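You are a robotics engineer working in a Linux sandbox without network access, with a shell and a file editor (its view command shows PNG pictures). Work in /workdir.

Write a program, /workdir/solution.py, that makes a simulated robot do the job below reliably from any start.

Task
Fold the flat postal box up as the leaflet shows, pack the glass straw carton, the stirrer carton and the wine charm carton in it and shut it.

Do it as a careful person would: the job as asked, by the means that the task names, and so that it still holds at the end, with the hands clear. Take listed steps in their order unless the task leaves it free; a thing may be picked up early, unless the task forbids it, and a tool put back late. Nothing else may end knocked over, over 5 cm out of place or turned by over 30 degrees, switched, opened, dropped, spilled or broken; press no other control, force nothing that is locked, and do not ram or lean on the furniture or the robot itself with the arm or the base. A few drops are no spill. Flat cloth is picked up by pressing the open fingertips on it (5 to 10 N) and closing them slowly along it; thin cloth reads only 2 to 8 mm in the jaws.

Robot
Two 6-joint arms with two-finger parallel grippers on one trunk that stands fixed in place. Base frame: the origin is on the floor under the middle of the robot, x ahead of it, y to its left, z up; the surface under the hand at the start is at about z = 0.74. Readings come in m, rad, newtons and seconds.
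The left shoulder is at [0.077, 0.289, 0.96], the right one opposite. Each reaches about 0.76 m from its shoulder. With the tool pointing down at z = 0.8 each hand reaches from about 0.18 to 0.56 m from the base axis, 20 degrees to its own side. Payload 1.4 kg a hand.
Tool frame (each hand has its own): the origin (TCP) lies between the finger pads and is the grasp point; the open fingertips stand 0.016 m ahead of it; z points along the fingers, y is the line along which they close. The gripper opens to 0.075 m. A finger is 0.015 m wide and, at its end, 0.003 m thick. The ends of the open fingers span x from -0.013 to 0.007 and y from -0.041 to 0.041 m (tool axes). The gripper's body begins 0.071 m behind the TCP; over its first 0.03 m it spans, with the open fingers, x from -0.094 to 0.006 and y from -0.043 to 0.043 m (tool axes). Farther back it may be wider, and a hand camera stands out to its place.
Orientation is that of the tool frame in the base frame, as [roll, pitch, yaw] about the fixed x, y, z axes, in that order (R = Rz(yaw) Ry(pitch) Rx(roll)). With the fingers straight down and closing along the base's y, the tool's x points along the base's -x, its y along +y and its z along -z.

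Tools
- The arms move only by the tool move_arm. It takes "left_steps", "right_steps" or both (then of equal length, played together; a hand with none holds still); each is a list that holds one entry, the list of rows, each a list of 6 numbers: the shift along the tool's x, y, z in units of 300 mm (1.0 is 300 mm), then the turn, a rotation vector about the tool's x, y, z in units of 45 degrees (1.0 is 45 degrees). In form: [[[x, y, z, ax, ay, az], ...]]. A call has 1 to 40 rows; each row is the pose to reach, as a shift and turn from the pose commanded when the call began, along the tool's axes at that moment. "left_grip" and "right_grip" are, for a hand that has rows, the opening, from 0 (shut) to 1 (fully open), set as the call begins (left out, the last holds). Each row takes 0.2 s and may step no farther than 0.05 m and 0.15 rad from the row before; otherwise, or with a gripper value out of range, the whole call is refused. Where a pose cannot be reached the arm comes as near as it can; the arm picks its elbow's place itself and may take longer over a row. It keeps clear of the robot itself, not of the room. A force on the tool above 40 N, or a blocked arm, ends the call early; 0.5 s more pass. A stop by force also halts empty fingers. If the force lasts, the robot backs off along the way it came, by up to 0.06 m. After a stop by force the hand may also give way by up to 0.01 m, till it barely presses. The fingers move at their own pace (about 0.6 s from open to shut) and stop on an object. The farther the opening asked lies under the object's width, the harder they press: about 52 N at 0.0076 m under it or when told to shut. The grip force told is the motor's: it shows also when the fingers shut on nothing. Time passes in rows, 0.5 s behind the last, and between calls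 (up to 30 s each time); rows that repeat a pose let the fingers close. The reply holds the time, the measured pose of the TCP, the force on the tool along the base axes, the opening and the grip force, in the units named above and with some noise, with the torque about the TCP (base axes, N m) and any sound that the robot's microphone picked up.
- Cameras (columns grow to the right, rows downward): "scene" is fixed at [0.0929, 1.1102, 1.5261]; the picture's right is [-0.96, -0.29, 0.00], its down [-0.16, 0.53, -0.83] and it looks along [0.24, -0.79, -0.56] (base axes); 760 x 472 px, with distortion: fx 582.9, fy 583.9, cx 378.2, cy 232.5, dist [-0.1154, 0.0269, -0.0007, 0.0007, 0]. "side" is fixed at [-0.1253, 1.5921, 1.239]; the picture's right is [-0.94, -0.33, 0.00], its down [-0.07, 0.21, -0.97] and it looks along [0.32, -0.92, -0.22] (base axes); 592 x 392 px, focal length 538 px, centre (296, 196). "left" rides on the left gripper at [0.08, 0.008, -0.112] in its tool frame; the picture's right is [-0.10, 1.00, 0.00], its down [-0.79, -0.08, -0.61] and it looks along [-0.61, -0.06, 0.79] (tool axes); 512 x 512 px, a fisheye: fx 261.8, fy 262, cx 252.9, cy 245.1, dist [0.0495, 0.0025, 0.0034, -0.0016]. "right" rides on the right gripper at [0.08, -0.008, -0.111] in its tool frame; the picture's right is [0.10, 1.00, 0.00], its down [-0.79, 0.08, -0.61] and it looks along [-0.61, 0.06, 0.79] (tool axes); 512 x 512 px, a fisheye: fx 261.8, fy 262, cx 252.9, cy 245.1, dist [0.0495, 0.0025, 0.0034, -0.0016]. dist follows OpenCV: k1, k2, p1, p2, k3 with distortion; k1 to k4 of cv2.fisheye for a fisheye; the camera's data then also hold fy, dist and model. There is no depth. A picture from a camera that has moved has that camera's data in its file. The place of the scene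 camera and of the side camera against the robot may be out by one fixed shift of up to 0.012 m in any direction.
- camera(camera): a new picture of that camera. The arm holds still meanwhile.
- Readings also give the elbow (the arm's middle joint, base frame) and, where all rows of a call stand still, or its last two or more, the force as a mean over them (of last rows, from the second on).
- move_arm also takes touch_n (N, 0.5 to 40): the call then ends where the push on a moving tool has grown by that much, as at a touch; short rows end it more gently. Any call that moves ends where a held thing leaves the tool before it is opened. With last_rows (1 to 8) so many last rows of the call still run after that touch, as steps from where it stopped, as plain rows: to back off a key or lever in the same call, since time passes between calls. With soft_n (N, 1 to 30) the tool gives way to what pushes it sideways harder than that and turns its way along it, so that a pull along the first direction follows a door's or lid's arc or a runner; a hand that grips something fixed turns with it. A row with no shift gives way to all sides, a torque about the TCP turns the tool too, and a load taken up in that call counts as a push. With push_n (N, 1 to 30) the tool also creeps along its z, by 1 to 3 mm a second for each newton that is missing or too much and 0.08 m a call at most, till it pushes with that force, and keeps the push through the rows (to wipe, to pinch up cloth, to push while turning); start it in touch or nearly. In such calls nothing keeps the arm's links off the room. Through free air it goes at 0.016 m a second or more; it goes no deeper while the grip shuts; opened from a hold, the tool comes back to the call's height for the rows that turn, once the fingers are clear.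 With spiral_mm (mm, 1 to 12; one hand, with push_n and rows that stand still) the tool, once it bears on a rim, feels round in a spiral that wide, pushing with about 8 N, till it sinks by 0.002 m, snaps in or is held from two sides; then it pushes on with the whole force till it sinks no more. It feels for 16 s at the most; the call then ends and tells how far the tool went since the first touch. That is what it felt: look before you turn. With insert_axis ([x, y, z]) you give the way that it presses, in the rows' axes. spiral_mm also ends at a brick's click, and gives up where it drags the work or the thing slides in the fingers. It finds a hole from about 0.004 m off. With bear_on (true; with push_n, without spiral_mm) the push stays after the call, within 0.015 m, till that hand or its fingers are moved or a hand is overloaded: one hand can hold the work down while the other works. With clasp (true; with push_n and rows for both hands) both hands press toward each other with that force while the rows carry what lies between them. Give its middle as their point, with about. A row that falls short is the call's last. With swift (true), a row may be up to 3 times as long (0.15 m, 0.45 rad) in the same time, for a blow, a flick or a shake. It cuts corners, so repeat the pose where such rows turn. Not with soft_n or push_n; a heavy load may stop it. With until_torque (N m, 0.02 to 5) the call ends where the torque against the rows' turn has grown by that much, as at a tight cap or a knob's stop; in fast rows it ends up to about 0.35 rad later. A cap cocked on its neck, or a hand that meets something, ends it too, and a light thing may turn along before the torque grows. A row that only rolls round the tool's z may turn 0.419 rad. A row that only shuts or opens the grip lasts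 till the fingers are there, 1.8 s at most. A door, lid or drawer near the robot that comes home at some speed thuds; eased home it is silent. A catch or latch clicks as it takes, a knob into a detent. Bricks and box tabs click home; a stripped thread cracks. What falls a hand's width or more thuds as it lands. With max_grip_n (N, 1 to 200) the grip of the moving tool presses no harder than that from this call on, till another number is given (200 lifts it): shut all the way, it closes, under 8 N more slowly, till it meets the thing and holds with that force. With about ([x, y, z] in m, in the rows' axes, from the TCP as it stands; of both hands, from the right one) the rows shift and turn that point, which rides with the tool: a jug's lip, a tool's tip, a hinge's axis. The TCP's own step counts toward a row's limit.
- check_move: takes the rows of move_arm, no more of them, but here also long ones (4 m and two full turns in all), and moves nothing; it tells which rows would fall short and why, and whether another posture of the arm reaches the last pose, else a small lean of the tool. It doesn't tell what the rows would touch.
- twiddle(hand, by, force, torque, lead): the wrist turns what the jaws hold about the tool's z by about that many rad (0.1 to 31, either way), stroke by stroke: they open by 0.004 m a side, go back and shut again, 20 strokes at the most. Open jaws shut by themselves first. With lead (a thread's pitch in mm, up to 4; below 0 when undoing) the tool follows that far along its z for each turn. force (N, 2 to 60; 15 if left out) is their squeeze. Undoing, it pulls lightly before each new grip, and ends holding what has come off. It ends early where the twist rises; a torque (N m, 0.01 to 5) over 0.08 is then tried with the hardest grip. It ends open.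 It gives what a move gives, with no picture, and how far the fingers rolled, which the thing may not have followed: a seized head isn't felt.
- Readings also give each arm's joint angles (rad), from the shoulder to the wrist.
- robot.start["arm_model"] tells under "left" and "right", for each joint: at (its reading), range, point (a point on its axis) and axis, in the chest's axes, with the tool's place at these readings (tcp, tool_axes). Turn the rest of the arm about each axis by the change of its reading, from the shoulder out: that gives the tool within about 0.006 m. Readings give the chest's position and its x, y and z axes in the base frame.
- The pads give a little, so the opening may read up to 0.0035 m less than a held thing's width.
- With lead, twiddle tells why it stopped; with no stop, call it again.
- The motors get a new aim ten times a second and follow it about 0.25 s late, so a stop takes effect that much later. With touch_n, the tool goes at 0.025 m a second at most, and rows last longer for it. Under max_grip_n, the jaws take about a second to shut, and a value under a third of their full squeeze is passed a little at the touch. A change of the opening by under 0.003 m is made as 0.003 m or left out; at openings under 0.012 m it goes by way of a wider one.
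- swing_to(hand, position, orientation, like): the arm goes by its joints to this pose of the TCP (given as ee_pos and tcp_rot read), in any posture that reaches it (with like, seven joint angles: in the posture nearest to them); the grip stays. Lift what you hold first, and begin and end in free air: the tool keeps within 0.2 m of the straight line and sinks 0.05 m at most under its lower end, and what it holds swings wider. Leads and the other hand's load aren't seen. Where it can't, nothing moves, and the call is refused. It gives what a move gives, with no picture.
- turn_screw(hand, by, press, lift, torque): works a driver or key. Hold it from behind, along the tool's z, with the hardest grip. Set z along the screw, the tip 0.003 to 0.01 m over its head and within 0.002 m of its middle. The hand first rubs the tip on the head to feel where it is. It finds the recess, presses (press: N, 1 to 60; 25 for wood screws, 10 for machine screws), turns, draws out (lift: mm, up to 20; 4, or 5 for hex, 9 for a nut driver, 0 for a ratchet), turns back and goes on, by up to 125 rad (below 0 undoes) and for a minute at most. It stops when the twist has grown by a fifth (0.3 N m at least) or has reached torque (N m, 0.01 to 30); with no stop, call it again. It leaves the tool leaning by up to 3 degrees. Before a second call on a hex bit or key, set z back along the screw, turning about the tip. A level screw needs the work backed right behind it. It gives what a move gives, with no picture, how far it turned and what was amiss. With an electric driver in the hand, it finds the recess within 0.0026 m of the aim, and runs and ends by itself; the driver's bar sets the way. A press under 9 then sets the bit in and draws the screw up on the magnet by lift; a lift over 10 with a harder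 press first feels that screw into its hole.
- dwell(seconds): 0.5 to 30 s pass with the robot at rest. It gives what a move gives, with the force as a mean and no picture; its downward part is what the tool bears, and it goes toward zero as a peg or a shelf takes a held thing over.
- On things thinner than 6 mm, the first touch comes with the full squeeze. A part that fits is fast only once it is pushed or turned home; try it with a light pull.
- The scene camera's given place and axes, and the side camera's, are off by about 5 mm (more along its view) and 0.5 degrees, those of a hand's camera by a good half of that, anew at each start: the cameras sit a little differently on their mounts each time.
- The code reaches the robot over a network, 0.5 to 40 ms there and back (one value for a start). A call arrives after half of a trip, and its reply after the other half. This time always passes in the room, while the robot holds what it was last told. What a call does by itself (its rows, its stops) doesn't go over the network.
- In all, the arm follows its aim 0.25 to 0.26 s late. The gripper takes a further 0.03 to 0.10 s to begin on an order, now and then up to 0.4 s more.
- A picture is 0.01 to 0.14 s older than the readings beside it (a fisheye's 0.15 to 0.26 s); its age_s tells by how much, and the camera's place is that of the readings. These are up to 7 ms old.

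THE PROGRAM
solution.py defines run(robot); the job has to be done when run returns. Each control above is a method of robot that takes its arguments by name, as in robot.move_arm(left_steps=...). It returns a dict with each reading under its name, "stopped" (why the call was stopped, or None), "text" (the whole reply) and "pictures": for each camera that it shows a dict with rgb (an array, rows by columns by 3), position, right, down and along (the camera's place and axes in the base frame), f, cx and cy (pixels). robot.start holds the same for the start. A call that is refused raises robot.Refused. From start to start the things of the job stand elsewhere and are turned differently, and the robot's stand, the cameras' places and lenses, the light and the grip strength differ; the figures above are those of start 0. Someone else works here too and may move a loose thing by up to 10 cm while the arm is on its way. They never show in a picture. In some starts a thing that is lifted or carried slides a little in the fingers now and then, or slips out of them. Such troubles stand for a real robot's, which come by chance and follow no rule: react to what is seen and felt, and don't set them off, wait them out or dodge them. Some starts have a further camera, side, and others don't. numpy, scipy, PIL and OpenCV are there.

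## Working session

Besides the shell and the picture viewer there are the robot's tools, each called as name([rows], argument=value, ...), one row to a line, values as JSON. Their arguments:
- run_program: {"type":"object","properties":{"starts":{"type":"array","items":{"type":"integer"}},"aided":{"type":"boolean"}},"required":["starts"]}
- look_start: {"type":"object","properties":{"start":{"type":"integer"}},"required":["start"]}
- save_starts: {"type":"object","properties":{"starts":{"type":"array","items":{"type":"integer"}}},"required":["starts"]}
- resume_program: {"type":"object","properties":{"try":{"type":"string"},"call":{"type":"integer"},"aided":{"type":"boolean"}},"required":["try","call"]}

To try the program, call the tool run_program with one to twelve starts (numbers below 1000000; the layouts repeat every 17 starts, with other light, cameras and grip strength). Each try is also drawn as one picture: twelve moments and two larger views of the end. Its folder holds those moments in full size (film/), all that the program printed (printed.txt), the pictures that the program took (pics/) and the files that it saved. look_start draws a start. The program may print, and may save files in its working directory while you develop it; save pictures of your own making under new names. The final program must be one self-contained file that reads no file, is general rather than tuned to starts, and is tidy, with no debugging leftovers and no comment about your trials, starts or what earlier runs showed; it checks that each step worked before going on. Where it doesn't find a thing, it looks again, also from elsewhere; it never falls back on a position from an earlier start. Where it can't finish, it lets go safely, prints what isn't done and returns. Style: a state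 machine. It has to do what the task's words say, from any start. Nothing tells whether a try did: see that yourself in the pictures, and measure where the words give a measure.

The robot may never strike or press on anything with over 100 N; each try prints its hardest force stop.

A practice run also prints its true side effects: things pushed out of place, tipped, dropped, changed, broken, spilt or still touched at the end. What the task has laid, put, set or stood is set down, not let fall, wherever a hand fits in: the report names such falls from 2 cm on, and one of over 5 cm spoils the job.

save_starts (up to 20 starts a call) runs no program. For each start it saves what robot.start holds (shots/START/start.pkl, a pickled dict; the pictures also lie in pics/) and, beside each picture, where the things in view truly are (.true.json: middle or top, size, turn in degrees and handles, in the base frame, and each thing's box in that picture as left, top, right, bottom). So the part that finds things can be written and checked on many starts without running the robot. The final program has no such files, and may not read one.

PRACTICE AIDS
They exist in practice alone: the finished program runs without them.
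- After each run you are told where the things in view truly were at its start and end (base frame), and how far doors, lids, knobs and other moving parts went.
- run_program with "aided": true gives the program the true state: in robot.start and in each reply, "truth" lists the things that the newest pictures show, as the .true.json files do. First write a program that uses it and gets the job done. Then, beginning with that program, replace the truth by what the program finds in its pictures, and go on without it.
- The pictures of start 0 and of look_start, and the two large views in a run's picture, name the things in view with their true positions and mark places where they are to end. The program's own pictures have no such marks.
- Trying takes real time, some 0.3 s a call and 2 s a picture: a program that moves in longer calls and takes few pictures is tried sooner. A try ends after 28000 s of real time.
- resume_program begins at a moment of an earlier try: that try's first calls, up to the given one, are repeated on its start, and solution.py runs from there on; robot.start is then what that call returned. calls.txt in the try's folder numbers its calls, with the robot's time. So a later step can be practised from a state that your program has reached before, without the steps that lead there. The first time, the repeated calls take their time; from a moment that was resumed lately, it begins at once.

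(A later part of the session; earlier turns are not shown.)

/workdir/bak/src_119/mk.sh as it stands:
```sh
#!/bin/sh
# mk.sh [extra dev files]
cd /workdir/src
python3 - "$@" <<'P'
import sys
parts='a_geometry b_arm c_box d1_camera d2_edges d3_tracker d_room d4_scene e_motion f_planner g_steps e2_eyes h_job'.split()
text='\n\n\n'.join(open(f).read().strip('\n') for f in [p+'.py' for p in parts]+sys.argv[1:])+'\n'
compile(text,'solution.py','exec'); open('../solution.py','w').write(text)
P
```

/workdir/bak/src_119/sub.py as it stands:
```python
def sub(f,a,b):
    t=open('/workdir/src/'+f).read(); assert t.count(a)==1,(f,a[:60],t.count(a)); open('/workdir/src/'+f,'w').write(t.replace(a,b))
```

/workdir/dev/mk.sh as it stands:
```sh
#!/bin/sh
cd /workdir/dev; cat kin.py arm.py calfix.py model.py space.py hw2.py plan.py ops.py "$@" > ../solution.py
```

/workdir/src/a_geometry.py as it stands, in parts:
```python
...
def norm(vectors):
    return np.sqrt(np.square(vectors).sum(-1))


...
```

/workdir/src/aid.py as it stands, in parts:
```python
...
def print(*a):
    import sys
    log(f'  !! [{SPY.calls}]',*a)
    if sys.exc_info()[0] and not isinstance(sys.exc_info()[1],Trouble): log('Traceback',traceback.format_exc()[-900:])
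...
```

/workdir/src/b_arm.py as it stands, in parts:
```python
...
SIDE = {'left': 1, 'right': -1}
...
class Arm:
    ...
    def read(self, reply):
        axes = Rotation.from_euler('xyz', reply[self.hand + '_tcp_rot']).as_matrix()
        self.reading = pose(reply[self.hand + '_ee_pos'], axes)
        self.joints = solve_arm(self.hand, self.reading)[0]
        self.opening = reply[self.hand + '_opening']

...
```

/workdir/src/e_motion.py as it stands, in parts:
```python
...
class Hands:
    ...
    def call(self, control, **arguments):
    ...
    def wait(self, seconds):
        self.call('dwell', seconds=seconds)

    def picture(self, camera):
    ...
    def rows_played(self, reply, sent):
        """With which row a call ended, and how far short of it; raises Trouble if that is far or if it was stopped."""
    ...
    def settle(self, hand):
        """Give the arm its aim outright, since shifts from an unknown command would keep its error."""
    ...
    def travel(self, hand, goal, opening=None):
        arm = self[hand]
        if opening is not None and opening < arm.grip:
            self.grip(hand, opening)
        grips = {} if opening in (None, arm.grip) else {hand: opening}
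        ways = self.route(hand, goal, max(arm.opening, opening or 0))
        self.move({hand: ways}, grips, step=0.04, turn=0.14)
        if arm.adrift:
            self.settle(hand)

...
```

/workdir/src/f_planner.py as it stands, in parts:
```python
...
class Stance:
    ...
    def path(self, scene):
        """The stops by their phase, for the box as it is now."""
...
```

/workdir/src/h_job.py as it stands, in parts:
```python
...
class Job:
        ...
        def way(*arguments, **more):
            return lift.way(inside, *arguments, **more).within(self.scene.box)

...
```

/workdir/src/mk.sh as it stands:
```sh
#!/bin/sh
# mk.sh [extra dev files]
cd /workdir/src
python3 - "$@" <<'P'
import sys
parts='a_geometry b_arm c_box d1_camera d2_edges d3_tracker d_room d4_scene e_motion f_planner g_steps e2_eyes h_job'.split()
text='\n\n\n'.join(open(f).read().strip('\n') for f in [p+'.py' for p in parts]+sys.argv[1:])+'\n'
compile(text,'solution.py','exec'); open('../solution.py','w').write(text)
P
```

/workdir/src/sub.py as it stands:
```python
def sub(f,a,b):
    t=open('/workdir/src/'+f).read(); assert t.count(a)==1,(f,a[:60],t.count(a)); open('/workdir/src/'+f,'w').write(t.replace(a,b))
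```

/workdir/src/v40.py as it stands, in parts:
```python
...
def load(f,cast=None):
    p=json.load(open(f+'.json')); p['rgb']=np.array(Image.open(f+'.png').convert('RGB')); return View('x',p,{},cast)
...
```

```bash
cd /workdir/src; cut -c1-230 ../runs/133_start418/log.txt; echo; grep -A1 "lifting\|folding" ../runs/133_start423/log.txt | grep -v "^--" | cut -c1-170; sed -n 1,135p g_steps.py
```

```text
   [8] search True s1.1 l1.1 r1.0 err 5 3 0.3
   [41] calibrate True 13 s1.1 l1.1 l1.1 l1.0 r1.0 l1.0 r1.0 l0.9 r0.9 r0.9 r0.9 r0.8 l0.8 err 2 3 0.2
[41] t=115 cpu=40 lifting side_l
   plan 1.7 l z[ 0.2 -0.  -1. ] at [ 0.48  0.18 62.8 ] -> ^27 | side_l 10/9 | l1.0 l0.9 l0.8 err 2 3 0.4
[63] t=168 cpu=42 lifting side_l
   plan 1.6 l z[ 0.2 -0.  -1. ] at [ 0.48  0.19 62.8 ] -> ^32 | side_l 14/13 | l1.1 l0.9 l0.9 err 3 3 0.6
[85] t=207 cpu=45 lifting side_l
   plan 1.6 l z[ 0.2 -0.  -1. ] at [ 0.48  0.19 62.66] -> ^36 | side_l 16/16 | l1.3 l0.8 l0.8 err 3 3 0.4
[107] t=247 cpu=47 lifting side_l
   plan 1.5 l z[ 0.2 -0.  -1. ] at [ 0.48  0.19 62.37] -> ^42 | side_l 20/20 | l1.0 l0.9 l0.9 err 3 3 0.3
[129] t=285 cpu=49 folding side_l
   plan 1.7 l z[ 0.  -0.5 -0.8] at [ 0.48  0.19 62.27] -> ^155 ^-0 ^0 | side_l 90/91 ear_lf -26/-26 ear_lb -26/-26 | r1.1 l0.8 l0.8 l1.0 err 1 3 0.2
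[179] t=350 cpu=51 lifting side_r
[179] t=350 cpu=51 sliding the box
    -> ^91 | side_l 89/90 | l1.0 l0.9 l0.7 err 0 2 0.5
   plan 1.8 l z[-0.  0. -1.] at [ 0.44  0.18 18.37] -> ^18 | side_r 5/5 | l0.7 l0.9 r0.7 err 2 2 0.3
[217] t=416 cpu=53 lifting side_r
   plan 1.8 l z[ 0.  0. -1.] at [ 0.44  0.18 18.13] -> ^29 | side_r 12/11 | l0.8 r0.7 l0.8 err 1 3 0.3
[240] t=457 cpu=54 lifting side_r
   [255] stopped: stopped (left hand): the force on the tool passed its limit at 40 N (the readings are from after the stop); th
   plan 1.8 l z[ 0.  0. -1.] at [ 0.44  0.18 17.76] -> ^39 | side_r 16/16 | l0.9 l0.7 l0.7 err 2 2 0.3
[263] t=495 cpu=55 lifting side_r
   plan 1.8 l z[ 0.  0. -1.] at [ 0.44  0.18 17.73] -> ^16 | side_r 16/16 | l0.9 l0.6 l0.6 err 2 2 0.3
[277] t=517 cpu=55 lifting side_r
   plan 1.8 l z[-0.  0. -1.] at [ 0.44  0.19 17.75] -> ^16 | side_r 16/16 | l0.8 l0.7 l0.7 err 1 3 0.2
[291] t=540 cpu=56 lifting side_r
   plan 1.8 l z[-0.  0. -1.] at [ 0.44  0.19 17.7 ] -> ^16 | side_r 15/16 | l0.8 l0.6 l0.6 err 1 3 0.2
[305] t=562 cpu=57 folding side_r
  slipped 316
   plan 1.9 r z[ 0.   0.7 -0.7] at [ 0.44  0.19 17.69] -> ^16 ^0 ^0 | side_r 15/16 ear_rf -0/0 ear_rb 0/0 | l0.9 r1.0 r0.7 r0.6 l0.8 err 1 4 0.2
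[327] t=600 cpu=59 lifting side_r
   plan 1.9 l z[ 0.  0. -1.] at [ 0.44  0.21 15.62] -> ^16 | side_r 16/16 | l0.9 l0.7 l0.7 err 1 3 0.2
[342] t=631 cpu=60 folding side_r
  slipped 353
   plan 1.9 r z[ 0.3  0.5 -0.8] at [ 0.44  0.21 15.66] -> ^16 ^0 ^0 | side_r 16/16 ear_rf -0/0 ear_rb -2/0 | l1.1 r1.0 r0.8 r0.6 err 1 4 0.2
[361] t=665 cpu=62 lifting side_r
   plan 2.0 l z[-0.  0. -1.] at [ 0.43  0.23 12.58] -> ^16 | side_r 16/16 | l0.9 l0.7 l0.7 err 1 4 0.1
[376] t=691 cpu=63 folding side_r
  slipped 388
   plan 1.9 r z[ 0.   0.7 -0.7] at [ 0.43  0.23 12.49] -> ^16 ^0 ^0 | side_r 16/16 ear_rf 2/0 ear_rb -1/0 | l1.0 r0.9 r0.7 r0.5 err -0 4 0.2
[396] t=726 cpu=65 lifting side_r
   plan 2.0 l z[ 0.  0. -1.] at [0.43 0.27 7.52] -> ^16 | side_r 14/16 | l0.9 l0.7 l0.7 err 1 4 -0.0
[411] t=755 cpu=66 folding side_r
  slipped 422
   plan 1.8 r z[ 0.3  0.5 -0.8] at [0.43 0.27 7.36] -> ^16 ^0 ^0 | side_r 18/16 ear_rf 1/0 ear_rb -1/0 | l1.0 r0.9 r0.7 r0.7 err 0 -0 1.0
[430] t=789 cpu=68 lifting side_r
   plan 2.0 l z[ 0.  0. -1.] at [0.43 0.28 5.18] -> ^16 | side_r 14/14 | l0.9 l0.7 l0.8 err 1 3 0.3
[445] t=818 cpu=68 folding side_r
  slipped 458
   plan 1.8 r z[ 0.3  0.5 -0.8] at [0.43 0.29 4.52] -> ^32 ^0 ^0 | side_r 20/17 ear_rf 2/0 ear_rb -2/0 | l1.0 r0.9 r0.7 r0.7 err -0 0 1.6
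[466] t=853 cpu=70 lifting side_r
   plan 2.0 l z[-0.  0. -1.] at [ 0.44  0.29 -1.18] -> ^17 | side_r 14/14 | l0.8 l0.8 l0.8 err 1 3 0.3
[481] t=881 cpu=71 folding side_r
  !! [481] In state fold_sides: folding side_r did not work.
  !! [482] Not done: the sides are not folded up; the ears are not folded in; the front wall is not rolled over the ears; its tabs are not home; the lid's wings are not folded; the back wall is not raised; the lid's flap is not fo
end [482] t=886 cpu=71 ear_lf=-25 side_l=89 ear_lb=-26 side_r=14

[41] t=108 cpu=41 lifting side_r
   plan 2.0 l z[-0.  0. -1.] at [ 0.41  0.17 -7.15] -> ^9 | side_r 2/0 | l0.9 l0.5 r0.9 err 3 2 0.5
[60] t=158 cpu=44 lifting side_r
   plan 2.0 l z[-0.  0. -1.] at [ 0.41  0.17 -6.9 ] -> ^9 | side_r 2/0 | l0.9 l0.5 r0.9 err 3 3 0.5
[80] t=195 cpu=47 lifting side_r
   plan 2.0 l z[-0.  0. -1.] at [ 0.41  0.18 -6.96] -> ^25 | side_r 8/8 | l0.9 l0.7 l0.6 err 3 2 0.3
[103] t=238 cpu=50 lifting side_r
   plan 2.0 l z[ 0.  0. -1.] at [ 0.41  0.18 -7.07] -> ^20 | side_r 8/9 | l1.0 l0.7 l0.6 err 2 2 0.3
[122] t=276 cpu=52 lifting side_r
   plan 2.0 l z[-0.  0. -1.] at [ 0.41  0.19 -7.07] -> ^32 | side_r 14/13 | l1.0 l0.7 l0.8 err 2 2 0.3
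[144] t=314 cpu=55 lifting side_r
   plan 2.0 l z[ 0.  0. -1.] at [ 0.41  0.19 -7.19] -> ^34 | side_r 14/14 | l1.0 l0.7 l0.7 err 2 2 0.3
[166] t=349 cpu=58 lifting side_r
   plan 2.0 l z[-0.  0. -1.] at [ 0.41  0.2  -7.59] -> ^36 | side_r 14/15 | l1.0 l0.8 l0.7 err 3 2 0.3
[187] t=383 cpu=60 lifting side_r
   plan 2.0 l z[ 0.  0. -1.] at [ 0.42  0.2  -7.61] -> ^35 | side_r 15/15 | l1.0 l0.7 l0.8 err 3 2 0.1
[208] t=416 cpu=63 folding side_r
   plan 2.0 r z[ 0.   0.5 -0.8] at [ 0.42  0.21 -7.82] -> ^160 ^0 ^0 | side_r 90/92 ear_rf -37/-39 ear_rb -38/-39 | l0.9 r0.9 l0.8 r0.7 err 3 2 0.6
[257] t=475 cpu=65 lifting side_l
   plan 2.0 l z[-0. -0. -1.] at [ 0.42  0.21 -7.68] -> ^28 | side_l 10/10 | l0.8 l0.7 l0.7 err 2 2 0.6
[280] t=514 cpu=66 lifting side_l
   plan 2.0 l z[-0. -0. -1.] at [ 0.42  0.21 -7.66] -> ^31 | side_l 11/11 | l0.7 l0.8 l0.7 err 2 3 0.2
[302] t=549 cpu=66 lifting side_l
   plan 2.0 l z[ 0. -0. -1.] at [ 0.42  0.2  -7.81] -> ^34 | side_l 11/12 | l0.6 l0.7 l0.8 err 2 2 0.3
[324] t=586 cpu=67 lifting side_l
   plan 2.0 l z[-0. -0. -1.] at [ 0.42  0.2  -7.92] -> ^31 | side_l 12/13 | l0.6 l0.8 l0.8 err 2 3 0.4
[345] t=621 cpu=68 lifting side_l
   plan 2.0 l z[-0. -0. -1.] at [ 0.42  0.19 -8.01] -> ^32 | side_l 12/14 | l0.6 l0.8 l0.9 err 2 3 0.4
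[366] t=655 cpu=69 lifting side_l
   plan 2.0 l z[ 0. -0. -1.] at [ 0.41  0.18 -8.17] -> ^32 | side_l 12/14 | l0.6 l0.8 l0.7 err 2 3 0.3
[387] t=690 cpu=70 lifting side_l
   [398] stopped: stopped in row 1 (left hand): the force on the tool passed its limit at 40 N (the readings are from after the 
[408] t=723 cpu=71 lifting side_l
   plan 2.0 l z[-0. -0. -1.] at [ 0.41  0.18 -8.17] plan 2.0 l z[-0. -0. -1.] at [ 0.41  0.17 -8.01] -> ^40 | side_l 16/18 | l0.6 l0.7 l0.8 l0.5 l0.7 l0.7 err 1 2 0.1
[432] t=763 cpu=72 folding side_l
   plan 1.8 l z[ 0.  -0.5 -0.8] at [ 0.41  0.17 -8.02] -> ^159 ^0 ^0 | side_l 92/91 ear_lf -36/-36 ear_lb -36/-36 | r0.9 l0.8 l0.5 l0.6 err 3 4 0.3
[743] t=1348 cpu=95 lifting wing_l
[743] t=1348 cpu=96 sliding the box
[778] t=1407 cpu=97 lifting wing_l
   plan 1.4 l z[ 0. -0. -1.] at [  0.54   0.14 159.61] -> ^36 | wing_l 13/15 | l1.1 l0.8 l0.9 err 4 3 1.1
[799] t=1442 cpu=98 lifting wing_l
   plan 1.5 l z[-0. -0. -1.] at [  0.55   0.14 158.79] -> ^33 | wing_l 12/15 | l1.1 l0.8 l0.9 err 6 4 1.7
[819] t=1476 cpu=99 lifting wing_l
   plan 1.7 l z[-0. -0. -1.] at [  0.55   0.14 157.8 ] -> ^35 | wing_l 13/15 | l1.1 l0.9 l0.8 err 6 6 2.4
[839] t=1510 cpu=100 lifting wing_l
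   plan 1.8 l z[-0. -0. -1.] at [  0.56   0.15 157.7 ] -> ^27 | wing_l 14/16 | l1.0 l0.8 l0.7 err 7 6 3.0
[857] t=1542 cpu=101 lifting wing_l
   plan 1.9 l z[-0. -0. -1.] at [  0.56   0.15 157.29] -> ^38 | wing_l 15/16 | l1.1 l0.9 l0.8 err 7 6 3.1
[878] t=1577 cpu=102 lifting wing_l
   plan 1.9 l z[-0. -0. -1.] at [  0.56   0.15 156.76] -> ^48 | wing_l 22/23 | l1.1 l0.9 l0.8 err 7 6 2.8
[900] t=1614 cpu=102 folding wing_l
   plan 1.7 r z[ 0.  -0.5 -0.8] at [  0.56   0.15 156.68] -> ^162 | wing_l 95/96 | l0.8 r1.0 l0.9 l0.5 err 6 8 2.2
[936] t=1671 cpu=104 lifting wing_r
   plan 2.0 l z[ 0.  0. -1.] at [  0.56   0.15 156.15] -> ^16 | wing_r 3/4 | l0.9 l0.8 l0.7 err 4 7 1.5
[957] t=1712 cpu=105 lifting wing_r
   plan 2.0 l z[ 0.  0. -1.] at [  0.56   0.15 156.31] -> ^20 | wing_r 4/5 | l0.9 l0.8 l0.7 err 4 6 1.0
[977] t=1743 cpu=106 lifting wing_r
   plan 2.0 l z[-0.  0. -1.] at [  0.56   0.14 156.78] -> ^31 | wing_r 12/13 | l1.0 l0.9 l0.7 err 3 4 -0.3
[999] t=1778 cpu=107 lifting wing_r
   plan 2.0 l z[-0.  0. -1.] at [  0.55   0.13 158.76] -> ^31 | wing_r 12/13 | l0.9 l0.9 l0.5 err 4 4 -0.4
[1020] t=1812 cpu=108 lifting wing_r
   plan 2.0 l z[-0.  0. -1.] at [  0.55   0.13 159.54] -> ^33 | wing_r 11/13 | l0.9 l0.9 l0.7 err 3 2 -1.2
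[1041] t=1845 cpu=108 lifting wing_r
   plan 2.0 l z[-0.  0. -1.] at [  0.55   0.12 160.33] -> ^37 | wing_r 14/16 | l0.8 l0.9 l0.7 err 3 1 -2.0
[1063] t=1880 cpu=109 lifting wing_r
   plan 2.0 l z[-0.  0. -1.] at [  0.56   0.12 161.95] -> ^40 | wing_r 14/16 | l0.8 l0.9 l0.6 err 3 0 -1.9
[1084] t=1913 cpu=110 lifting wing_r
   plan 2.0 l z[-0.  0. -1.] at [  0.56   0.12 162.5 ] -> ^34 | wing_r 15/17 | l0.9 l0.9 l0.7 err 3 0 -2.3
[1104] t=1945 cpu=111 folding wing_r
   plan 1.9 l z[ 0.   0.7 -0.7] at [  0.56   0.11 163.47] -> ^162 | wing_r 96/96 | r0.8 l0.9 l0.8 l0.7 err 7 -1 -2.1
# ======================================================================== the steps

# With the box at these places (x, y, heading), both arms reach its sides, its body, or its lid while that lies flat.
SIDES_HOME, BODY_HOME, LID_HOME = np.array([[0.41, 0.15, 30], [0.41, 0.17, 82], [0.52, 0.135, 160]])
RIM = 0.056
PAST_EARS = -0.008 * X      # cartons go down ahead of their slots, clear of the back ears


def _finger_skin():
    """Points on the shut fingers, from their tip."""
    points = []
    for z in np.r_[np.linspace(0.0145, -0.005, 20), np.linspace(-0.007, -0.055, 21)]:
        thickness = np.interp(-z, [-0.015, 0, 0.02, 0.04, 0.057], [0.003, 0.0048, 0.01, 0.017, 0.024])
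        points += product((0.0065, np.interp(-z, [-0.015, 0.04], [-0.005, -0.05])), (thickness, -thickness), [z])
    return np.array(points) - TIP


FINGER_SKIN = _finger_skin()

# The middle of the free edge by which a panel is folded, its width, and how far aside a hand may take it.
FreeEdge = namedtuple('FreeEdge', 'spot width aside')
FREE_EDGES = {'side_l': FreeEdge((0, 0.1548), 0.0533, 0.05), 'side_r': FreeEdge((0, -0.1548), 0.0533, 0.05),
              'wing_l': FreeEdge((0.218, 0.142), 0.045, 0.018), 'wing_r': FreeEdge((0.218, -0.142), 0.045, 0.018)}
WING_FOLDS = {'wing_l': (146, 154, 160), 'wing_r': (148, 158, 166)}


def home_for(name):
    return SIDES_HOME if name in SIDES else LID_HOME


def rest_after(fold):
    """The angle to which card springs back from a fold that was held for some seconds."""
    return 0.64 * max(fold - 11, 0)


def edge_height(name, angles):
    return apply(panel_pose(name, angles), [*FREE_EDGES[name].spot, 0])[2]


def lean(toward, tilt, roll):
    """Fingers down, then pointing by `tilt` toward an azimuth; `roll` turns the jaws."""
    return about(UP, toward) @ about(Y, -tilt) @ about(UP, roll) @ DOWN


def slope(tilt, side, roll):
    """Fingers down, then pointing by `side` to the left and by `tilt` toward the lid."""
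    return about(Y, -tilt) @ about(X, side) @ about(UP, roll) @ DOWN


def lowest_corner(axes):
    """The x of the fingertip's corner that meets a level face first."""
    return 0.001 if abs(axes[2, 0]) < 0.05 else -0.005 if axes[2, 0] > 0 else 0.007


def lying(angles):
    return [name for name, matrix in zip(PANELS, panel_poses(angles)) if matrix[2, 2] > 0.99]


def upright_stops(way, opening, height, angles):
    yield Stop('hover', way.shifted(UP * height), opening, angles)
    yield Stop('near', way.shifted(UP * height / 2), opening, angles)
    yield Stop('work', way, opening, angles)


# ---- a hand that holds the box down

def hold_stops(way, opening, later, angles):
    yield Stop('above', way.shifted(UP * 0.06), opening, angles)
    yield Stop('hold', way, opening, angles)
    yield Stop('alone', way.shifted(), opening, {**angles, **later})


def floor_holds(spots, force, later, angles):
    """Options to press the shut fingers on flat card, at spots that are given with their merit."""
    leans = [(0, 0, roll) for roll in range(0, 360, 60)] + list(product(range(0, 360, 45), (18, 35), range(0, 360, 90)))
    touch = lying(angles)
    return [Option(merit - tilt / 200, touch,
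                   partial(hold_stops, Way([*spot, 0.001], lean(toward, tilt, roll), -UP * force), 0, later))
            for spot, merit in spots for toward, tilt, roll in leans]


def rim_holds(force, later, places=(-0.06, 0, 0.06), azimuths=(-90, -45, 0, 45, 90), tilts=(20, 35, 48)):
    """Options to press the shut fingers on the top of the front wall."""
    return [Option(-tilt / 200 - abs(y) * 3, FRONT_WALL + EARS[:2],
                   partial(hold_stops, Way([-0.0732, y, RIM], lean(toward, tilt, roll), -UP * force), 0, later))
            for y, toward, tilt, roll in product(places, azimuths, tilts, range(0, 360, 45))]


# ---- raising a flat panel by its edge, between the open jaws of one hand

class JawLift(namedtuple('JawLift', 'name along flip side')):
    """One fingertip presses the blank inside of the crease; the other one grips the panel's edge and rises."""

    def way(self, inside, roll, opening, press=0, lift=0, pull=0):
        crease, outward, _, axis = hinge(self.name, {})
        crease = crease + axis * (([*FREE_EDGES[self.name].spot, 0] - crease) @ axis + self.along)
        across = outward * np.cos(np.radians(roll)) + UP * np.sin(np.radians(roll))
        up = cross(axis, across)
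        fingers = about(across, self.side) @ -up
        axes = frame(fingers, cross(across * self.flip, fingers))
        at = np.array([lowest_corner(axes), -self.flip * opening / 2, TIP[2]])
        force = up * lift - UP * press - outward * pull
        return Way(crease - outward * inside + UP * CARD / 2, axes, force, at, cross(across * opening, up * lift))

    def rows(self, inside, rest):
        """The panel's angle, the hand's roll, the opening and the outer finger's lift, as the hand rolls."""
        width, first = FREE_EDGES[self.name].width, np.radians(-2.4)
        height = width * np.sin(np.radians(rest) - first) - inside * np.sin(first)
        for roll in first + np.radians([0, 2, 4.5, 7, 10, 13.5, 17, 21]):
            slant = np.arcsin(min((height + inside * np.sin(roll)) / width, 0.94))
            angle = np.degrees(roll + slant)
            opening = width * np.cos(slant) + inside * np.cos(roll) + CARD / 2 * np.sin(slant)
            lift = 0.19 / width * min((angle - rest) / 13, 1) * np.cos(slant)
            yield angle, np.degrees(roll), opening, lift * (1 if rest < 2 else np.interp(slant, [0.1, 0.5], [0.7, 0]))

    def inside(self, opening, rest):
        return opening - FREE_EDGES[self.name].width * np.cos(np.radians(rest))

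    def stops(self, angles):
        inside = self.inside(0.069, angles[self.name])
        yield Stop('hover', self.way(inside, -2.4, WIDE).shifted(UP * 0.06), WIDE, angles)
        yield Stop('work', self.way(inside, -2.4, WIDE, 24), WIDE, angles)
        yield Stop('work', self.way(inside, 20, 0.06, 24), 0.06, {**angles, self.name: 50})


def edge_lifting(name, angles):
    touch, aside = with_children(name) + lying(angles), FREE_EDGES[name].aside * 0.6
    lifts = [JawLift(name, *rest) for rest in product((0, -aside, aside), (1, -1), (0, -12, 12, -25, 25))]
    options = [Option(-abs(lift.side) / 100 - abs(lift.along) * 6, touch, lift.stops, lift) for lift in lifts]
    return Step(Choices(options, angles, least_share=0.9), home=home_for(name))


# ---- pushing a panel round with the shut fingers

def against(name, angles, spot, axes, force):
```

```bash
cd /workdir/src; sed -n 135,208p g_steps.py; python3 tr.py 133_start418 243 320 side_r | cut -c1-190
```

```text
def against(name, angles, spot, axes, force):
    """The shut fingers touch the outer face of a panel, with their tip behind that spot of the blank."""
    matrix, number, skin = panel_pose(name, angles), NUMBER[name], FINGER_SKIN @ axes.T
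    local = skin @ matrix[:3, :3] + [*spot, 0]
    over = ((local >= PANEL_LOW[number]) & (local <= PANEL_HIGH[number]))[:, :2].all(1)
    tip = apply(matrix, [*spot, -local[over, 2].max()])
    tip[2] = max(tip[2], -skin[:, 2].min())
    return Way(tip, axes, matrix[:3, 2] * force)


def behind(name, angles, spot, axes, force, depth=0.014):
    """The shut fingers touch a rising panel from outside, with their tip `depth` below that spot of its edge."""
    _, outward, normal, _ = hinge(name, angles)
    away, skin = hinge(name, {}).outward, FINGER_SKIN @ axes.T
    if outward @ away < 0:
        return against(name, angles, spot - away[:2] * depth, axes, force)
    edge = apply(panel_pose(name, angles), [*spot, 0])
    height = max(edge[2] - depth, 0) - skin[:, 2].min()
    below = edge[2] - height - skin[:, 2]
    offsets = np.where(below >= 0, -below * (outward @ away) / max(outward[2], 0.05) - skin @ away, -1)
    contact = skin[offsets.argmax()]
    inward = 0 if name == 'lid' else np.interp(outward[2], [0.35, 0.8], [5, 0])
    return Way(edge + away * offsets.max() + UP * (height - edge[2]) + contact, axes,
               normal * force - outward * inward, TIP + contact @ axes)


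def push_stops(name, spot, axes, stages, angles):
    """Get behind a panel's free edge and push it through the stages: (phase, angles, force)."""
    rest, away = sum(angles[key] for key in stages[0][1]), hinge(name, {}).outward
    first = behind(name, angles, spot, axes, 0)
    under = (apply(panel_pose(name, angles), [*spot, 0]) - apply(first.tool, TIP)) @ away
    back = away * (under + 0.014) if rest < 90 else -hinge(name, angles).normal * 0.015
    yield Stop('hover', first.shifted(back + UP * 0.05), 0, angles)
    yield Stop('near', first.shifted(back), 0, angles)
    yield Stop('work', first.pushing(first.force * 0.8), 0, angles)
    for phase, stage, force in stages:
        more, state = sum(stage.values()) - rest, {**angles, **stage}
        if more > 5:
            yield Stop(phase, behind(name, state, spot, axes, force * min(more / 14, 1)), 0, state)


def pushing_leans(inward, gap):
    """Axes, with their merit, in which the fingertips get under an edge that stands `gap` above the table."""
    gap = np.clip(gap, 0.008, 0.016)
    for turn, tilt, roll in product((0, -30, 30, -60, 60), (8, 20, 32, 42), range(0, 360, 45)):
        axes = lean(azimuth(inward) + turn, tilt, roll)
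        skin = FINGER_SKIN @ axes.T
        height, reach = skin[:, 2] - skin[:, 2].min(), skin @ inward
        bite = reach[height < gap - 0.005].max() - reach[(height > gap - 0.001) & (height < gap + 0.008)].max()
        if bite > 0.0005:
            yield axes, min(bite, 0.004) * 100 - abs(turn) / 250 - 0.4


def sweeping(name, angles):
    """Fold a side or a wing far over, so that it springs back to a right angle."""
    edge, (_, outward, _, axis) = FREE_EDGES[name], hinge(name, {})
    rising = (20, 30, 42, 55, 68, 82, 96, 110, 124, 136)
    if name in SIDES:
        stages = [('work', {name: angle}, 3.8) for angle in rising]
        stages += [('bear', {name: 143}, 11), ('bear', {name: 149}, 20)]
        spots = [((x, outward[1] * y), 3 * y - 1.5 * abs(x))
                 for x in (-0.11, -0.05, 0, 0.05, 0.11) for y in (-0.04, -0.01, 0.02)]
    else:
        stages = [('work', {name: angle}, 4.5) for angle in rising + WING_FOLDS[name]]
        spots = [((0.218 + x, -outward[1] * y), -3 * y) for x in (-0.06, -0.03, 0, 0.03) for y in (0, 0.02, 0.045)]
    options = [Option(merit - 0.1 * abs(k), with_children(name) + ['lid'],
                      partial(push_stops, name, edge.spot + axis[:2] * edge.aside * k, axes, stages))
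               for axes, merit in pushing_leans(-outward, edge_height(name, angles)) for k in (0, -1, 1)]
    holds = floor_holds(spots, 16, stages[-1][1], angles)
    return Step(Choices(options, angles), Choices(holds, angles), home_for(name))


# ---- rolling the front wall over the ears

243 dw 11 box(-2.2,-2.1,-0.3) | l [-30. -84.7 63. ] e[ 0.8 -1.7 4.1] F[0. 0. 0.] o75.1 | r [-190.8 -374.3 290. ] e[-1.3 1.4 0.2] F[0. 0. 0.] o74.8 
245 mo 11 box(-1.9,-2.5,-0.3) | l [-30. -84.7 3. ] e[-0.9 -0.4 -1. ] F[ -0. 0.1 -16. ] o74.5 
246 mo 11 box(-1.8,-4.6,-0.1) | l [-30. -84.7 3. ] e[nan nan nan] F[ -0. 0.1 -16. ] o69.7 
247 mo 12 box(-1.9,-5.0,0.1) | l [-30. -84. 3.] e[nan nan nan] F[ 0. 6. -24.] o67.7 
248 mo 15 box(-1.9,-5.0,0.1) | l [-30. -84. 3.] e[nan nan nan] F[ 0. 6. -23.7] o67.3 
249 mo 18 box(-1.9,-5.0,0.1) | l [-30. -84. 3.] e[nan nan nan] F[ 0. 6. -23.4] o67.0 
250 mo 21 box(-1.9,-5.0,0.1) | l [-30. -84. 3.] e[nan nan nan] F[ 0. 6.1 -23.1] o66.6 
251 mo 25 box(-1.9,-5.0,0.1) | l [-30. -84. 3.] e[nan nan nan] F[ 0. 6.2 -22.8] o66.3 
252 mo 30 box(-1.9,-5.0,0.1) | l [-30. -84. 3.] e[nan nan nan] F[ 0. 5.4 -23. ] o65.6 
253 mo 34 box(-1.9,-4.8,-0.0) | l [-30. -84. 3.] e[nan nan nan] F[ 0. 4.7 -23.1] o64.3 
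254 mo 39 box(-1.9,-4.8,-0.0) | l [-30. -84. 3.] e[-2.1 -1.6 -2.4] F[ 0. 3.8 -23.3] o63.6 
255 dw 16 box(-1.6,-1.5,-0.3) | l [-30. -84. 3.] e[nan nan nan] F[ 0. 3.8 -23.3] o59.5 
256 mo 16 box(-1.6,-1.5,-0.3) | l [-30. -84. 3.] e[ 21.4 -49.5 62.3] F[ 0. 0. -3.] o74.5 
257 mo 16 box(-1.6,-1.5,-0.3) | l [-30. -84. 63.] e[nan nan nan] F[0. 0. 0.] o74.5 
258 mo 16 box(-1.6,-1.5,-0.3) | l [ -30.1 -154.6 99.8] e[ 19.1 -29.5 91.8] F[0. 0. 0.] o74.5 
259 dw 16 box(-1.6,-1.5,-0.3) 
261 mo 16 box(-2.2,-1.2,-0.3) | l [ -30.1 -154.6 99.8] e[ 18.2 -29.3 91.3] F[0. 0. 0.] o74.5 
262 dw 16 box(-2.2,-1.2,-0.3) 
264 mo 16 box(-2.2,-1.3,-0.3) | l [-30. -83.8 63. ] e[ 18.6 -40.6 71.9] F[0. 0. 0.] o74.5 
265 dw 16 box(-2.2,-1.3,-0.3) 
267 mo 16 box(-2.0,-1.3,-0.3) | l [-30. -83.7 3. ] e[ 22.1 -54.5 28.8] F[ 0. 0.1 -16. ] o74.5 
268 mo 16 box(-2.0,-1.3,-0.3) | l [-30. -83.7 3. ] e[ 21.6 -54.9 24.2] F[ 0. 0.1 -16. ] o0.0 
269 mo 16 box(-2.0,-1.3,-0.3) | l [-30. -83.7 3. ] e[ 24.8 -55.2 68.9] F[0. 0. 0.] o0.0 
270 mo 16 box(-2.0,-1.3,-0.3) | l [-30. -83.7 3. ] e[ 24.4 -56.6 67.3] F[ 0. 0. -3.] o75.1 
271 mo 16 box(-2.0,-1.3,-0.3) | l [-30. -83.7 63. ] e[nan nan nan] F[0. 0. 0.] o75.1 
272 mo 16 box(-2.0,-1.3,-0.3) | l [ -30.1 -154.9 98.7] e[ 19.3 -28.6 88.5] F[0. 0. 0.] o75.1 
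273 dw 16 box(-2.0,-1.3,-0.3) 
275 mo 16 box(-2.5,-1.9,-0.3) | l [ -30.1 -154.9 98.7] e[ 18. -29.5 88.2] F[0. 0. 0.] o75.1 
276 dw 16 box(-2.5,-1.9,-0.3) 
278 mo 16 box(-2.5,-1.8,-0.3) | l [-30. -83.8 63. ] e[ 19.7 -41.4 72.4] F[0. 0. 0.] o75.1 
279 dw 16 box(-2.5,-1.8,-0.3) 
281 mo 16 box(-2.1,-1.8,-0.3) | l [-30. -83.9 3. ] e[ 21.4 -54.9 27.4] F[ -0. 0.1 -16. ] o75.1 
282 mo 16 box(-2.1,-1.8,-0.3) | l [-30. -83.9 3. ] e[ 20.8 -54.3 23.2] F[ -0. 0.1 -16. ] o0.0 
283 mo 16 box(-2.1,-1.8,-0.3) | l [-30. -83.9 3. ] e[ 25.3 -57. 69.7] F[0. 0. 0.] o0.0 
284 mo 16 box(-2.1,-1.8,-0.3) | l [-30. -83.9 3. ] e[ 23.9 -57.2 67.9] F[ 0. 0. -3.] o75.1 
285 mo 16 box(-2.1,-1.8,-0.3) | l [-30. -83.9 63. ] e[nan nan nan] F[0. 0. 0.] o75.1 
286 mo 16 box(-2.1,-1.8,-0.3) | l [ -30.1 -154.9 98.6] e[ 19.4 -28.4 85. ] F[0. 0. 0.] o75.1 
287 dw 16 box(-2.1,-1.8,-0.3) 
289 mo 16 box(-2.3,-2.1,-0.2) | l [ -30.1 -154.9 98.6] e[ 19.5 -28.9 87.2] F[0. 0. 0.] o75.1 
290 dw 16 box(-2.3,-2.1,-0.2) 
292 mo 16 box(-2.2,-2.0,-0.2) | l [-30. -83.9 63. ] e[ 19.6 -41.3 70.8] F[0. 0. 0.] o75.1 
293 dw 16 box(-2.2,-2.0,-0.2) 
295 mo 16 box(-2.0,-2.0,-0.2) | l [-30. -83.9 3. ] e[ 21.8 -54.9 27.8] F[ 0. 0.1 -16. ] o75.1 
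296 mo 16 box(-2.0,-2.0,-0.2) | l [-30. -83.9 3. ] e[ 21.7 -54.4 21. ] F[ 0. 0.1 -16. ] o0.0 
297 mo 16 box(-2.0,-2.0,-0.2) | l [-30. -83.9 3. ] e[ 24. -54.8 68.7] F[0. 0. 0.] o0.0 
298 mo 16 box(-2.0,-2.0,-0.2) | l [-30. -83.9 3. ] e[ 23.3 -55.9 67. ] F[ 0. 0. -3.] o74.5 
299 mo 16 box(-2.0,-2.0,-0.2) | l [-30. -83.9 63. ] e[nan nan nan] F[0. 0. 0.] o74.5 
300 mo 16 box(-2.0,-2.0,-0.2) | l [ -30.1 -155. 98.5] e[ 18.7 -28.3 85.4] F[0. 0. 0.] o74.5 
301 dw 16 box(-2.0,-2.0,-0.2) 
303 mo 16 box(-2.3,-2.3,-0.2) | l [ -30.1 -155. 98.5] e[ 18.2 -29. 85.8] F[0. 0. 0.] o74.5 
304 dw 16 box(-2.3,-2.3,-0.2) 
306 mo 16 box(-2.3,-2.3,-0.2) | l [ -30.1 -155. 98.5] e[ 16.5 -30.3 87.9] F[0. 0. 0.] o0.0 
307 mo 16 box(-2.3,-2.3,-0.2) | l [ 0. -20. 61.] e[ 19.3 -41.9 53.9] F[0. 0. 0.] o0.0 
308 dw 16 box(-2.3,-2.3,-0.2) 
310 mo 16 box(-2.0,-2.4,-0.2) | l [ 0. -20. 1.] e[ 10.4 -37.2 10.5] F[ 0. 0. -16.] o0.0 
311 mo 16 box(-2.0,-2.4,-0.2) | r [-190.7 -375.6 290. ] e[nan nan nan] F[0. 0. 0.] o0.0 
312 mo 16 box(-2.0,-2.4,-0.2) | r [ -56.5 -172. 63.4] e[ 2.9 7.7 -0.2] F[0. 0. 0.] o0.0 
313 dw 16 box(-2.0,-2.4,-0.2) 
315 mo 16 box(2.4,16.6,-2.2) | r [ -56.5 -151.7 13.4] e[-2.7 17.3 1.6] F[-0. 3.9 -1. ] o0.0 
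316 mo 16 box(2.5,17.0,-2.2) 
317 mo 16 box(2.5,17.0,-2.2) | r [ -56.5 -151.7 73.4] e[-1.7 6.6 -2.6] F[0. 0. 0.] o0.0 
318 mo 16 box(2.5,17.0,-2.2) | l [ -0.4 -20.2 61. ] e[ 20.8 -43. 55. ] F[0. 0. 0.] o0.0 
319 mo 16 box(2.5,17.0,-2.2) | r [ -19.4 -190.9 84.1] e[-0.2 6.1 -3. ] F[0. 0. 0.] o75.1 
320 dw 16 box(2.5,17.0,-2.2) 
```

```bash
cd /workdir/runs; grep -h "stopped: " 1[0-3]*/log.txt | sed 's/.*stopped: //; s/[0-9]\+/N/g; s/left/X/;s/right/X/' | cut -c1-110 | sort | uniq -c; grep -l "stopped: stopped (" */log.txt; cd ../src; python3 - <<'E'
import pickle
R=pickle.load(open('/workdir/runs/133_start418/rec.pkl','rb'))
for k in R:
    if 252<=k['call']<=256: print(k['call'],k['r']['stopped'],k['r']['left_contact_force'])
E
```

```text
      2 stopped (X hand): the force on the tool passed its limit at N N (the readings are from after the stop); th
      4 stopped in row N (X hand): the arm was blocked (hand on something outside); the commanded pose is now the 
      2 stopped in row N (X hand): the arm was blocked (hand on something outside); the commanded pose is now the m
      1 stopped in row N (X hand): the arm was blocked; the commanded pose is now the measured one
      5 stopped in row N (X hand): the force on the tool passed its limit at N N (the readings are from after the
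     32 stopped in row N (X hand): the force on the tool passed its limit at N N (the readings are from after the 
    170 stopped in row N (X hand): the held thing X the tool; the commanded pose is now the measured one
      6 stopped in row N (X hand): the held thing left the tool; the commanded pose is now the measured one
133_start416/log.txt
133_start418/log.txt
252 None [3.8, -9.7, 20.0]
253 None [2.5, -6.9, 20.4]
254 None [4.8, -7.1, 20.3]
255 stopped (left hand): the force on the tool passed its limit at 40 N (the readings are from after the stop); the commanded pose is now the measured one [0.0, -0.2, 0.8]
256 None [3.3, -1.3, -3.9]
```

```bash
cd /workdir/src; cat > t50.py <<'E'
exec(open('/workdir/src/ld.py').read())
E=[];F=[]
for d in sorted(glob.glob('/workdir/runs/1[123]*')):
    name=d.split('/')[-1]
    if not os.path.exists(d+'/rec.pkl') or int(name[:3]) not in (117,118,119,125,126,133): continue
    R=pickle.load(open(d+'/rec.pkl','rb')); e=[]
    for k,n in zip(R,R[1:]):
        if k['name']=='dwell':
            for h in SIDE:
                w=k['ways'][h]
                if norm(w['force'])<0.1 and w['point'][2]>0.8 and np.allclose(w['at'],n['ways'][h]['at']): e.append(norm(n['points'][h]-w['point'])*1e3)
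    f=[max(norm(np.array(k['r'][h+'_contact_force'])) for h in SIDE) for k in R]
    print(name,'free-air error: median %.1f 99%% %.1f max %.1f'%(np.median(e),np.percentile(e,99),max(e)),'| forces >33:',sum(x>33 for x in f),'>37:',sum(x>37 for x in f))
E
python3 t50.py
```

```text
117_start43 free-air error: median 2.6 99% 12.9 max 13.2 | forces >33: 0 >37: 0
117_start44 free-air error: median 2.6 99% 6.9 max 9.9 | forces >33: 0 >37: 0
117_start45 free-air error: median 2.7 99% 12.3 max 13.1 | forces >33: 0 >37: 0
117_start46 free-air error: median 2.3 99% 12.6 max 12.8 | forces >33: 0 >37: 0
118_start47 free-air error: median 2.4 99% 13.8 max 13.8 | forces >33: 0 >37: 0
118_start48 free-air error: median 2.8 99% 18.7 max 18.8 | forces >33: 0 >37: 0
118_start49 free-air error: median 2.6 99% 11.9 max 13.1 | forces >33: 0 >37: 0
118_start50 free-air error: median 2.6 99% 13.1 max 16.0 | forces >33: 0 >37: 0
118_start51 free-air error: median 2.8 99% 8.3 max 11.1 | forces >33: 0 >37: 0
118_start52 free-air error: median 2.5 99% 7.7 max 8.5 | forces >33: 0 >37: 0
118_start53 free-air error: median 2.6 99% 7.6 max 7.8 | forces >33: 0 >37: 0
118_start54 free-air error: median 2.3 99% 16.0 max 16.8 | forces >33: 0 >37: 0
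119_start55 free-air error: median 2.8 99% 7.9 max 13.3 | forces >33: 0 >37: 0
119_start56 free-air error: median 2.6 99% 20.7 max 21.5 | forces >33: 0 >37: 0
119_start57 free-air error: median 2.2 99% 8.9 max 9.0 | forces >33: 0 >37: 0
119_start59 free-air error: median 2.9 99% 8.1 max 13.3 | forces >33: 0 >37: 0
119_start67 free-air error: median 2.4 99% 10.2 max 16.1 | forces >33: 0 >37: 0
119_start71 free-air error: median 2.3 99% 4.6 max 4.7 | forces >33: 0 >37: 0
119_start84 free-air error: median 2.8 99% 13.7 max 13.7 | forces >33: 0 >37: 0
119_start88 free-air error: median 2.7 99% 13.4 max 14.5 | forces >33: 0 >37: 0
125_start329 free-air error: median 2.5 99% 8.0 max 8.7 | forces >33: 0 >37: 0
125_start330 free-air error: median 2.5 99% 7.6 max 11.2 | forces >33: 0 >37: 0
125_start339 free-air error: median 3.0 99% 8.8 max 14.3 | forces >33: 0 >37: 0
125_start343 free-air error: median 2.7 99% 12.5 max 14.0 | forces >33: 0 >37: 0
125_start350 free-air error: median 2.8 99% 7.7 max 9.3 | forces >33: 0 >37: 0
125_start360 free-air error: median 2.4 99% 14.0 max 15.9 | forces >33: 0 >37: 0
125_start364 free-air error: median 3.3 99% 7.3 max 8.5 | forces >33: 0 >37: 0
125_start71 free-air error: median 2.6 99% 15.3 max 17.9 | forces >33: 0 >37: 0
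126_start408 free-air error: median 2.4 99% 9.9 max 18.6 | forces >33: 0 >37: 0
126_start409 free-air error: median 2.2 99% 9.2 max 12.1 | forces >33: 0 >37: 0
126_start410 free-air error: median 2.7 99% 16.6 max 16.8 | forces >33: 0 >37: 0
126_start411 free-air error: median 2.8 99% 22.7 max 24.1 | forces >33: 0 >37: 0
126_start412 free-air error: median 2.8 99% 10.2 max 12.9 | forces >33: 0 >37: 0
126_start413 free-air error: median 2.8 99% 15.8 max 16.2 | forces >33: 0 >37: 0
126_start414 free-air error: median 2.4 99% 9.0 max 10.1 | forces >33: 0 >37: 0
126_start415 free-air error: median 3.0 99% 8.9 max 9.2 | forces >33: 0 >37: 0
133_start416 free-air error: median 2.8 99% 54.3 max 56.4 | forces >33: 0 >37: 0
133_start417 free-air error: median 2.6 99% 7.2 max 12.0 | forces >33: 0 >37: 0
133_start418 free-air error: median 4.5 99% 93.5 max 98.1 | forces >33: 0 >37: 0
133_start419 free-air error: median 3.0 99% 9.0 max 10.7 | forces >33: 0 >37: 0
133_start420 free-air error: median 2.9 99% 13.5 max 15.7 | forces >33: 0 >37: 0
133_start421 free-air error: median 2.7 99% 7.1 max 8.9 | forces >33: 0 >37: 0
133_start422 free-air error: median 3.1 99% 12.0 max 12.1 | forces >33: 0 >37: 0
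133_start423 free-air error: median 2.9 99% 12.9 max 14.1 | forces >33: 0 >37: 0
```

```bash
cd /workdir/src; cat > /tmp/e1.py <<'E'
from sub import sub
sub('e_motion.py',"        self.call('dwell', seconds=seconds)\n","        self.rows_played(self.call('dwell', seconds=seconds), 0)\n")
sub('e_motion.py',"        if arm.adrift:\n            self.settle(hand)","        if arm.adrift or norm(arm.point - arm.way.point) > 0.025:\n            self.settle(hand)")
E
PYTHONPATH=. python3 /tmp/e1.py; cut -c1-200 ../runs/133_start416/log.txt | sed -n 1,40p; grep -B2 -A8 "slipped 871" ../runs/133_start422/log.txt | cut -c1-220
```

```text
   [8] search True r1.1 l1.2 s1.2 err 4 1 -0.4
   [40] calibrate True 13 l1.2 l1.2 s1.1 l1.1 r1.1 r1.0 l1.0 r1.0 r1.0 l1.0 r0.9 l0.9 r0.9 err -1 -1 -0.3
[40] t=103 cpu=39 lifting side_l
   plan 2.0 l z[-0. -0. -1.] at [ 0.48  0.2  66.6 ] -> ^18 | side_l 4/4 | l1.1 l0.7 r0.8 err -2 -1 -0.3
[61] t=157 cpu=41 lifting side_l
   plan 2.0 l z[-0. -0. -1.] at [ 0.48  0.2  66.21] -> ^26 | side_l 8/8 | l1.2 l0.7 l0.8 err -0 -2 -0.3
[84] t=204 cpu=44 lifting side_l
   plan 2.0 l z[ 0. -0. -1.] at [ 0.48  0.2  66.47] -> ^35 | side_l 14/14 | l1.2 l0.7 l0.7 err -0 -2 -0.3
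[106] t=244 cpu=46 lifting side_l
   [120] stopped: stopped (left hand): the force on the tool passed its limit at 40 N (the readings are from after the stop); th
   plan 2.0 l z[-0. -0. -1.] at [ 0.48  0.2  66.31] -> ^41 | side_l 16/17 | l1.1 l0.9 l1.0 err -1 -1 -0.1
[128] t=280 cpu=48 lifting side_l
   plan 2.0 l z[ 0. -0. -1.] at [ 0.48  0.2  66.36] -> ^17 | side_l 16/17 | l1.1 l0.9 l0.8 err -0 -2 -0.2
[142] t=309 cpu=51 folding side_l
   [143] left hand out of reach: row 15 (row 15: joint 4 at its end (1 is at the shoulder); short by 0.015 m and 0.07 rad)
   [144] left hand out of reach: row 1 (row 1: joint 4 at its end (1 is at the shoulder); short by 0.012 m and 0.052 rad)
   [145] left hand out of reach: row 1 (row 1: joint 4 at its end (1 is at the shoulder); short by 0.012 m and 0.052 rad)
   plan 1.7 l z[ 0.  -0.5 -0.8] at [ 0.48  0.2  66.28] -> ^152 ^0 ^0 | side_l 88/90 ear_lf -20/-20 ear_lb -21/-20 | r1.2 l0.8 l0.8 l1.0 err -0 -2 -0.3
[198] t=377 cpu=53 lifting side_r
[198] t=377 cpu=53 sliding the box
    -> ^90 | side_l 88/88 | l1.1 l0.9 l1.0 err 0 -2 -0.3
   plan 2.0 l z[-0.  0. -1.] at [ 0.38  0.15 29.69] -> ^17 | side_r 2/1 | l0.7 l0.8 r0.9 err 1 -2 -0.3
[236] t=444 cpu=55 lifting side_r
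   plan 2.0 l z[ 0.  0. -1.] at [ 0.38  0.16 29.88] -> ^25 | side_r 8/8 | l0.8 r0.8 l0.9 err 1 -1 -0.2
[259] t=486 cpu=56 lifting side_r
   plan 2.0 l z[-0.  0. -1.] at [ 0.38  0.16 29.71] -> ^34 | side_r 14/14 | l0.8 r0.8 l0.8 err 1 -1 -0.6
[282] t=528 cpu=56 lifting side_r
   plan 2.0 l z[-0.  0. -1.] at [ 0.38  0.16 29.59] -> ^42 | side_r 18/20 | l0.8 r0.8 l0.8 err 1 -1 -0.5
[305] t=571 cpu=57 folding side_r
   plan 1.9 r z[ 0.   0.3 -0.9] at [ 0.38  0.16 29.68] -> ^159 ^0 ^0 | side_r 92/91 ear_rf -35/-34 ear_rb -36/-34 | l0.9 r1.0 r0.8 l0.8 err 0 -1 -0.3
[354] t=628 cpu=59 bending ear_lf
[354] t=628 cpu=61 sliding the box
    -> ^88 | side_l 84/87 | l0.9 l0.9 l0.8 err 0 -2 -0.2
   plan 1.1 l z[-0.2  0.1 -1. ] at [ 0.4   0.17 81.37] -> ^160 | ear_lf 94/95 | r1.1 l1.2 l1.1 l1.0 err 1 -2 0.0
[396] t=720 cpu=64 bending ear_rf
[396] t=720 cpu=65 sliding the box
    -> ^90 | side_l 88/88 | l1.2 l1.0 l1.1 err 1 -0 -0.0
   plan 1.3 r z[-0. -0. -1.] at [ 0.38  0.15 58.23] -> ^115 | ear_rf 65/67 | l1.0 r1.0 r1.1 r0.9 err 1 -1 -0.3
[435] t=806 cpu=68 bending ear_rf
[435] t=806 cpu=69 sliding the box
[833] t=1512 cpu=94 sliding the box
    -> ^91 | side_l 90/91 | l1.0 l0.7 err -8 -3 -0.8
  slipped 871
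   plan 0.9 l z[-0.4 -0.2 -0.9] at [ 0.41  0.17 82.38] -> ^74 ^3 | back 29/30 lid 0/-1 | r1.4 l0.9 l0.7 r1.3 err -10 -1 2.6
[882] t=1600 cpu=96 bending flap
   plan 1.2 l z[-0.7 -0.6 -0.4] at [ 0.41  0.16 81.11] -> ^134 | flap 84/79 | r1.2 l0.4 l1.0 l0.9 err -8 -3 -0.7
[906] t=1655 cpu=97 packing the glass straw carton
   [910] glass s True err [-10.  -6.   0.] -1 tilt 0
   grip slid [0. 0. 0.] [0. 0. 0.]
   grip slid [0. 0. 0.] [0. 0. 0.]
   [933] right hand out of reac: row 1 (row 1: the arm can't take that pose from this posture; short by 0.0 m and 0.087 rad)
```

```bash
cd /workdir/src; ./mk.sh truth.py aid.py
```

```text
(no output)
```

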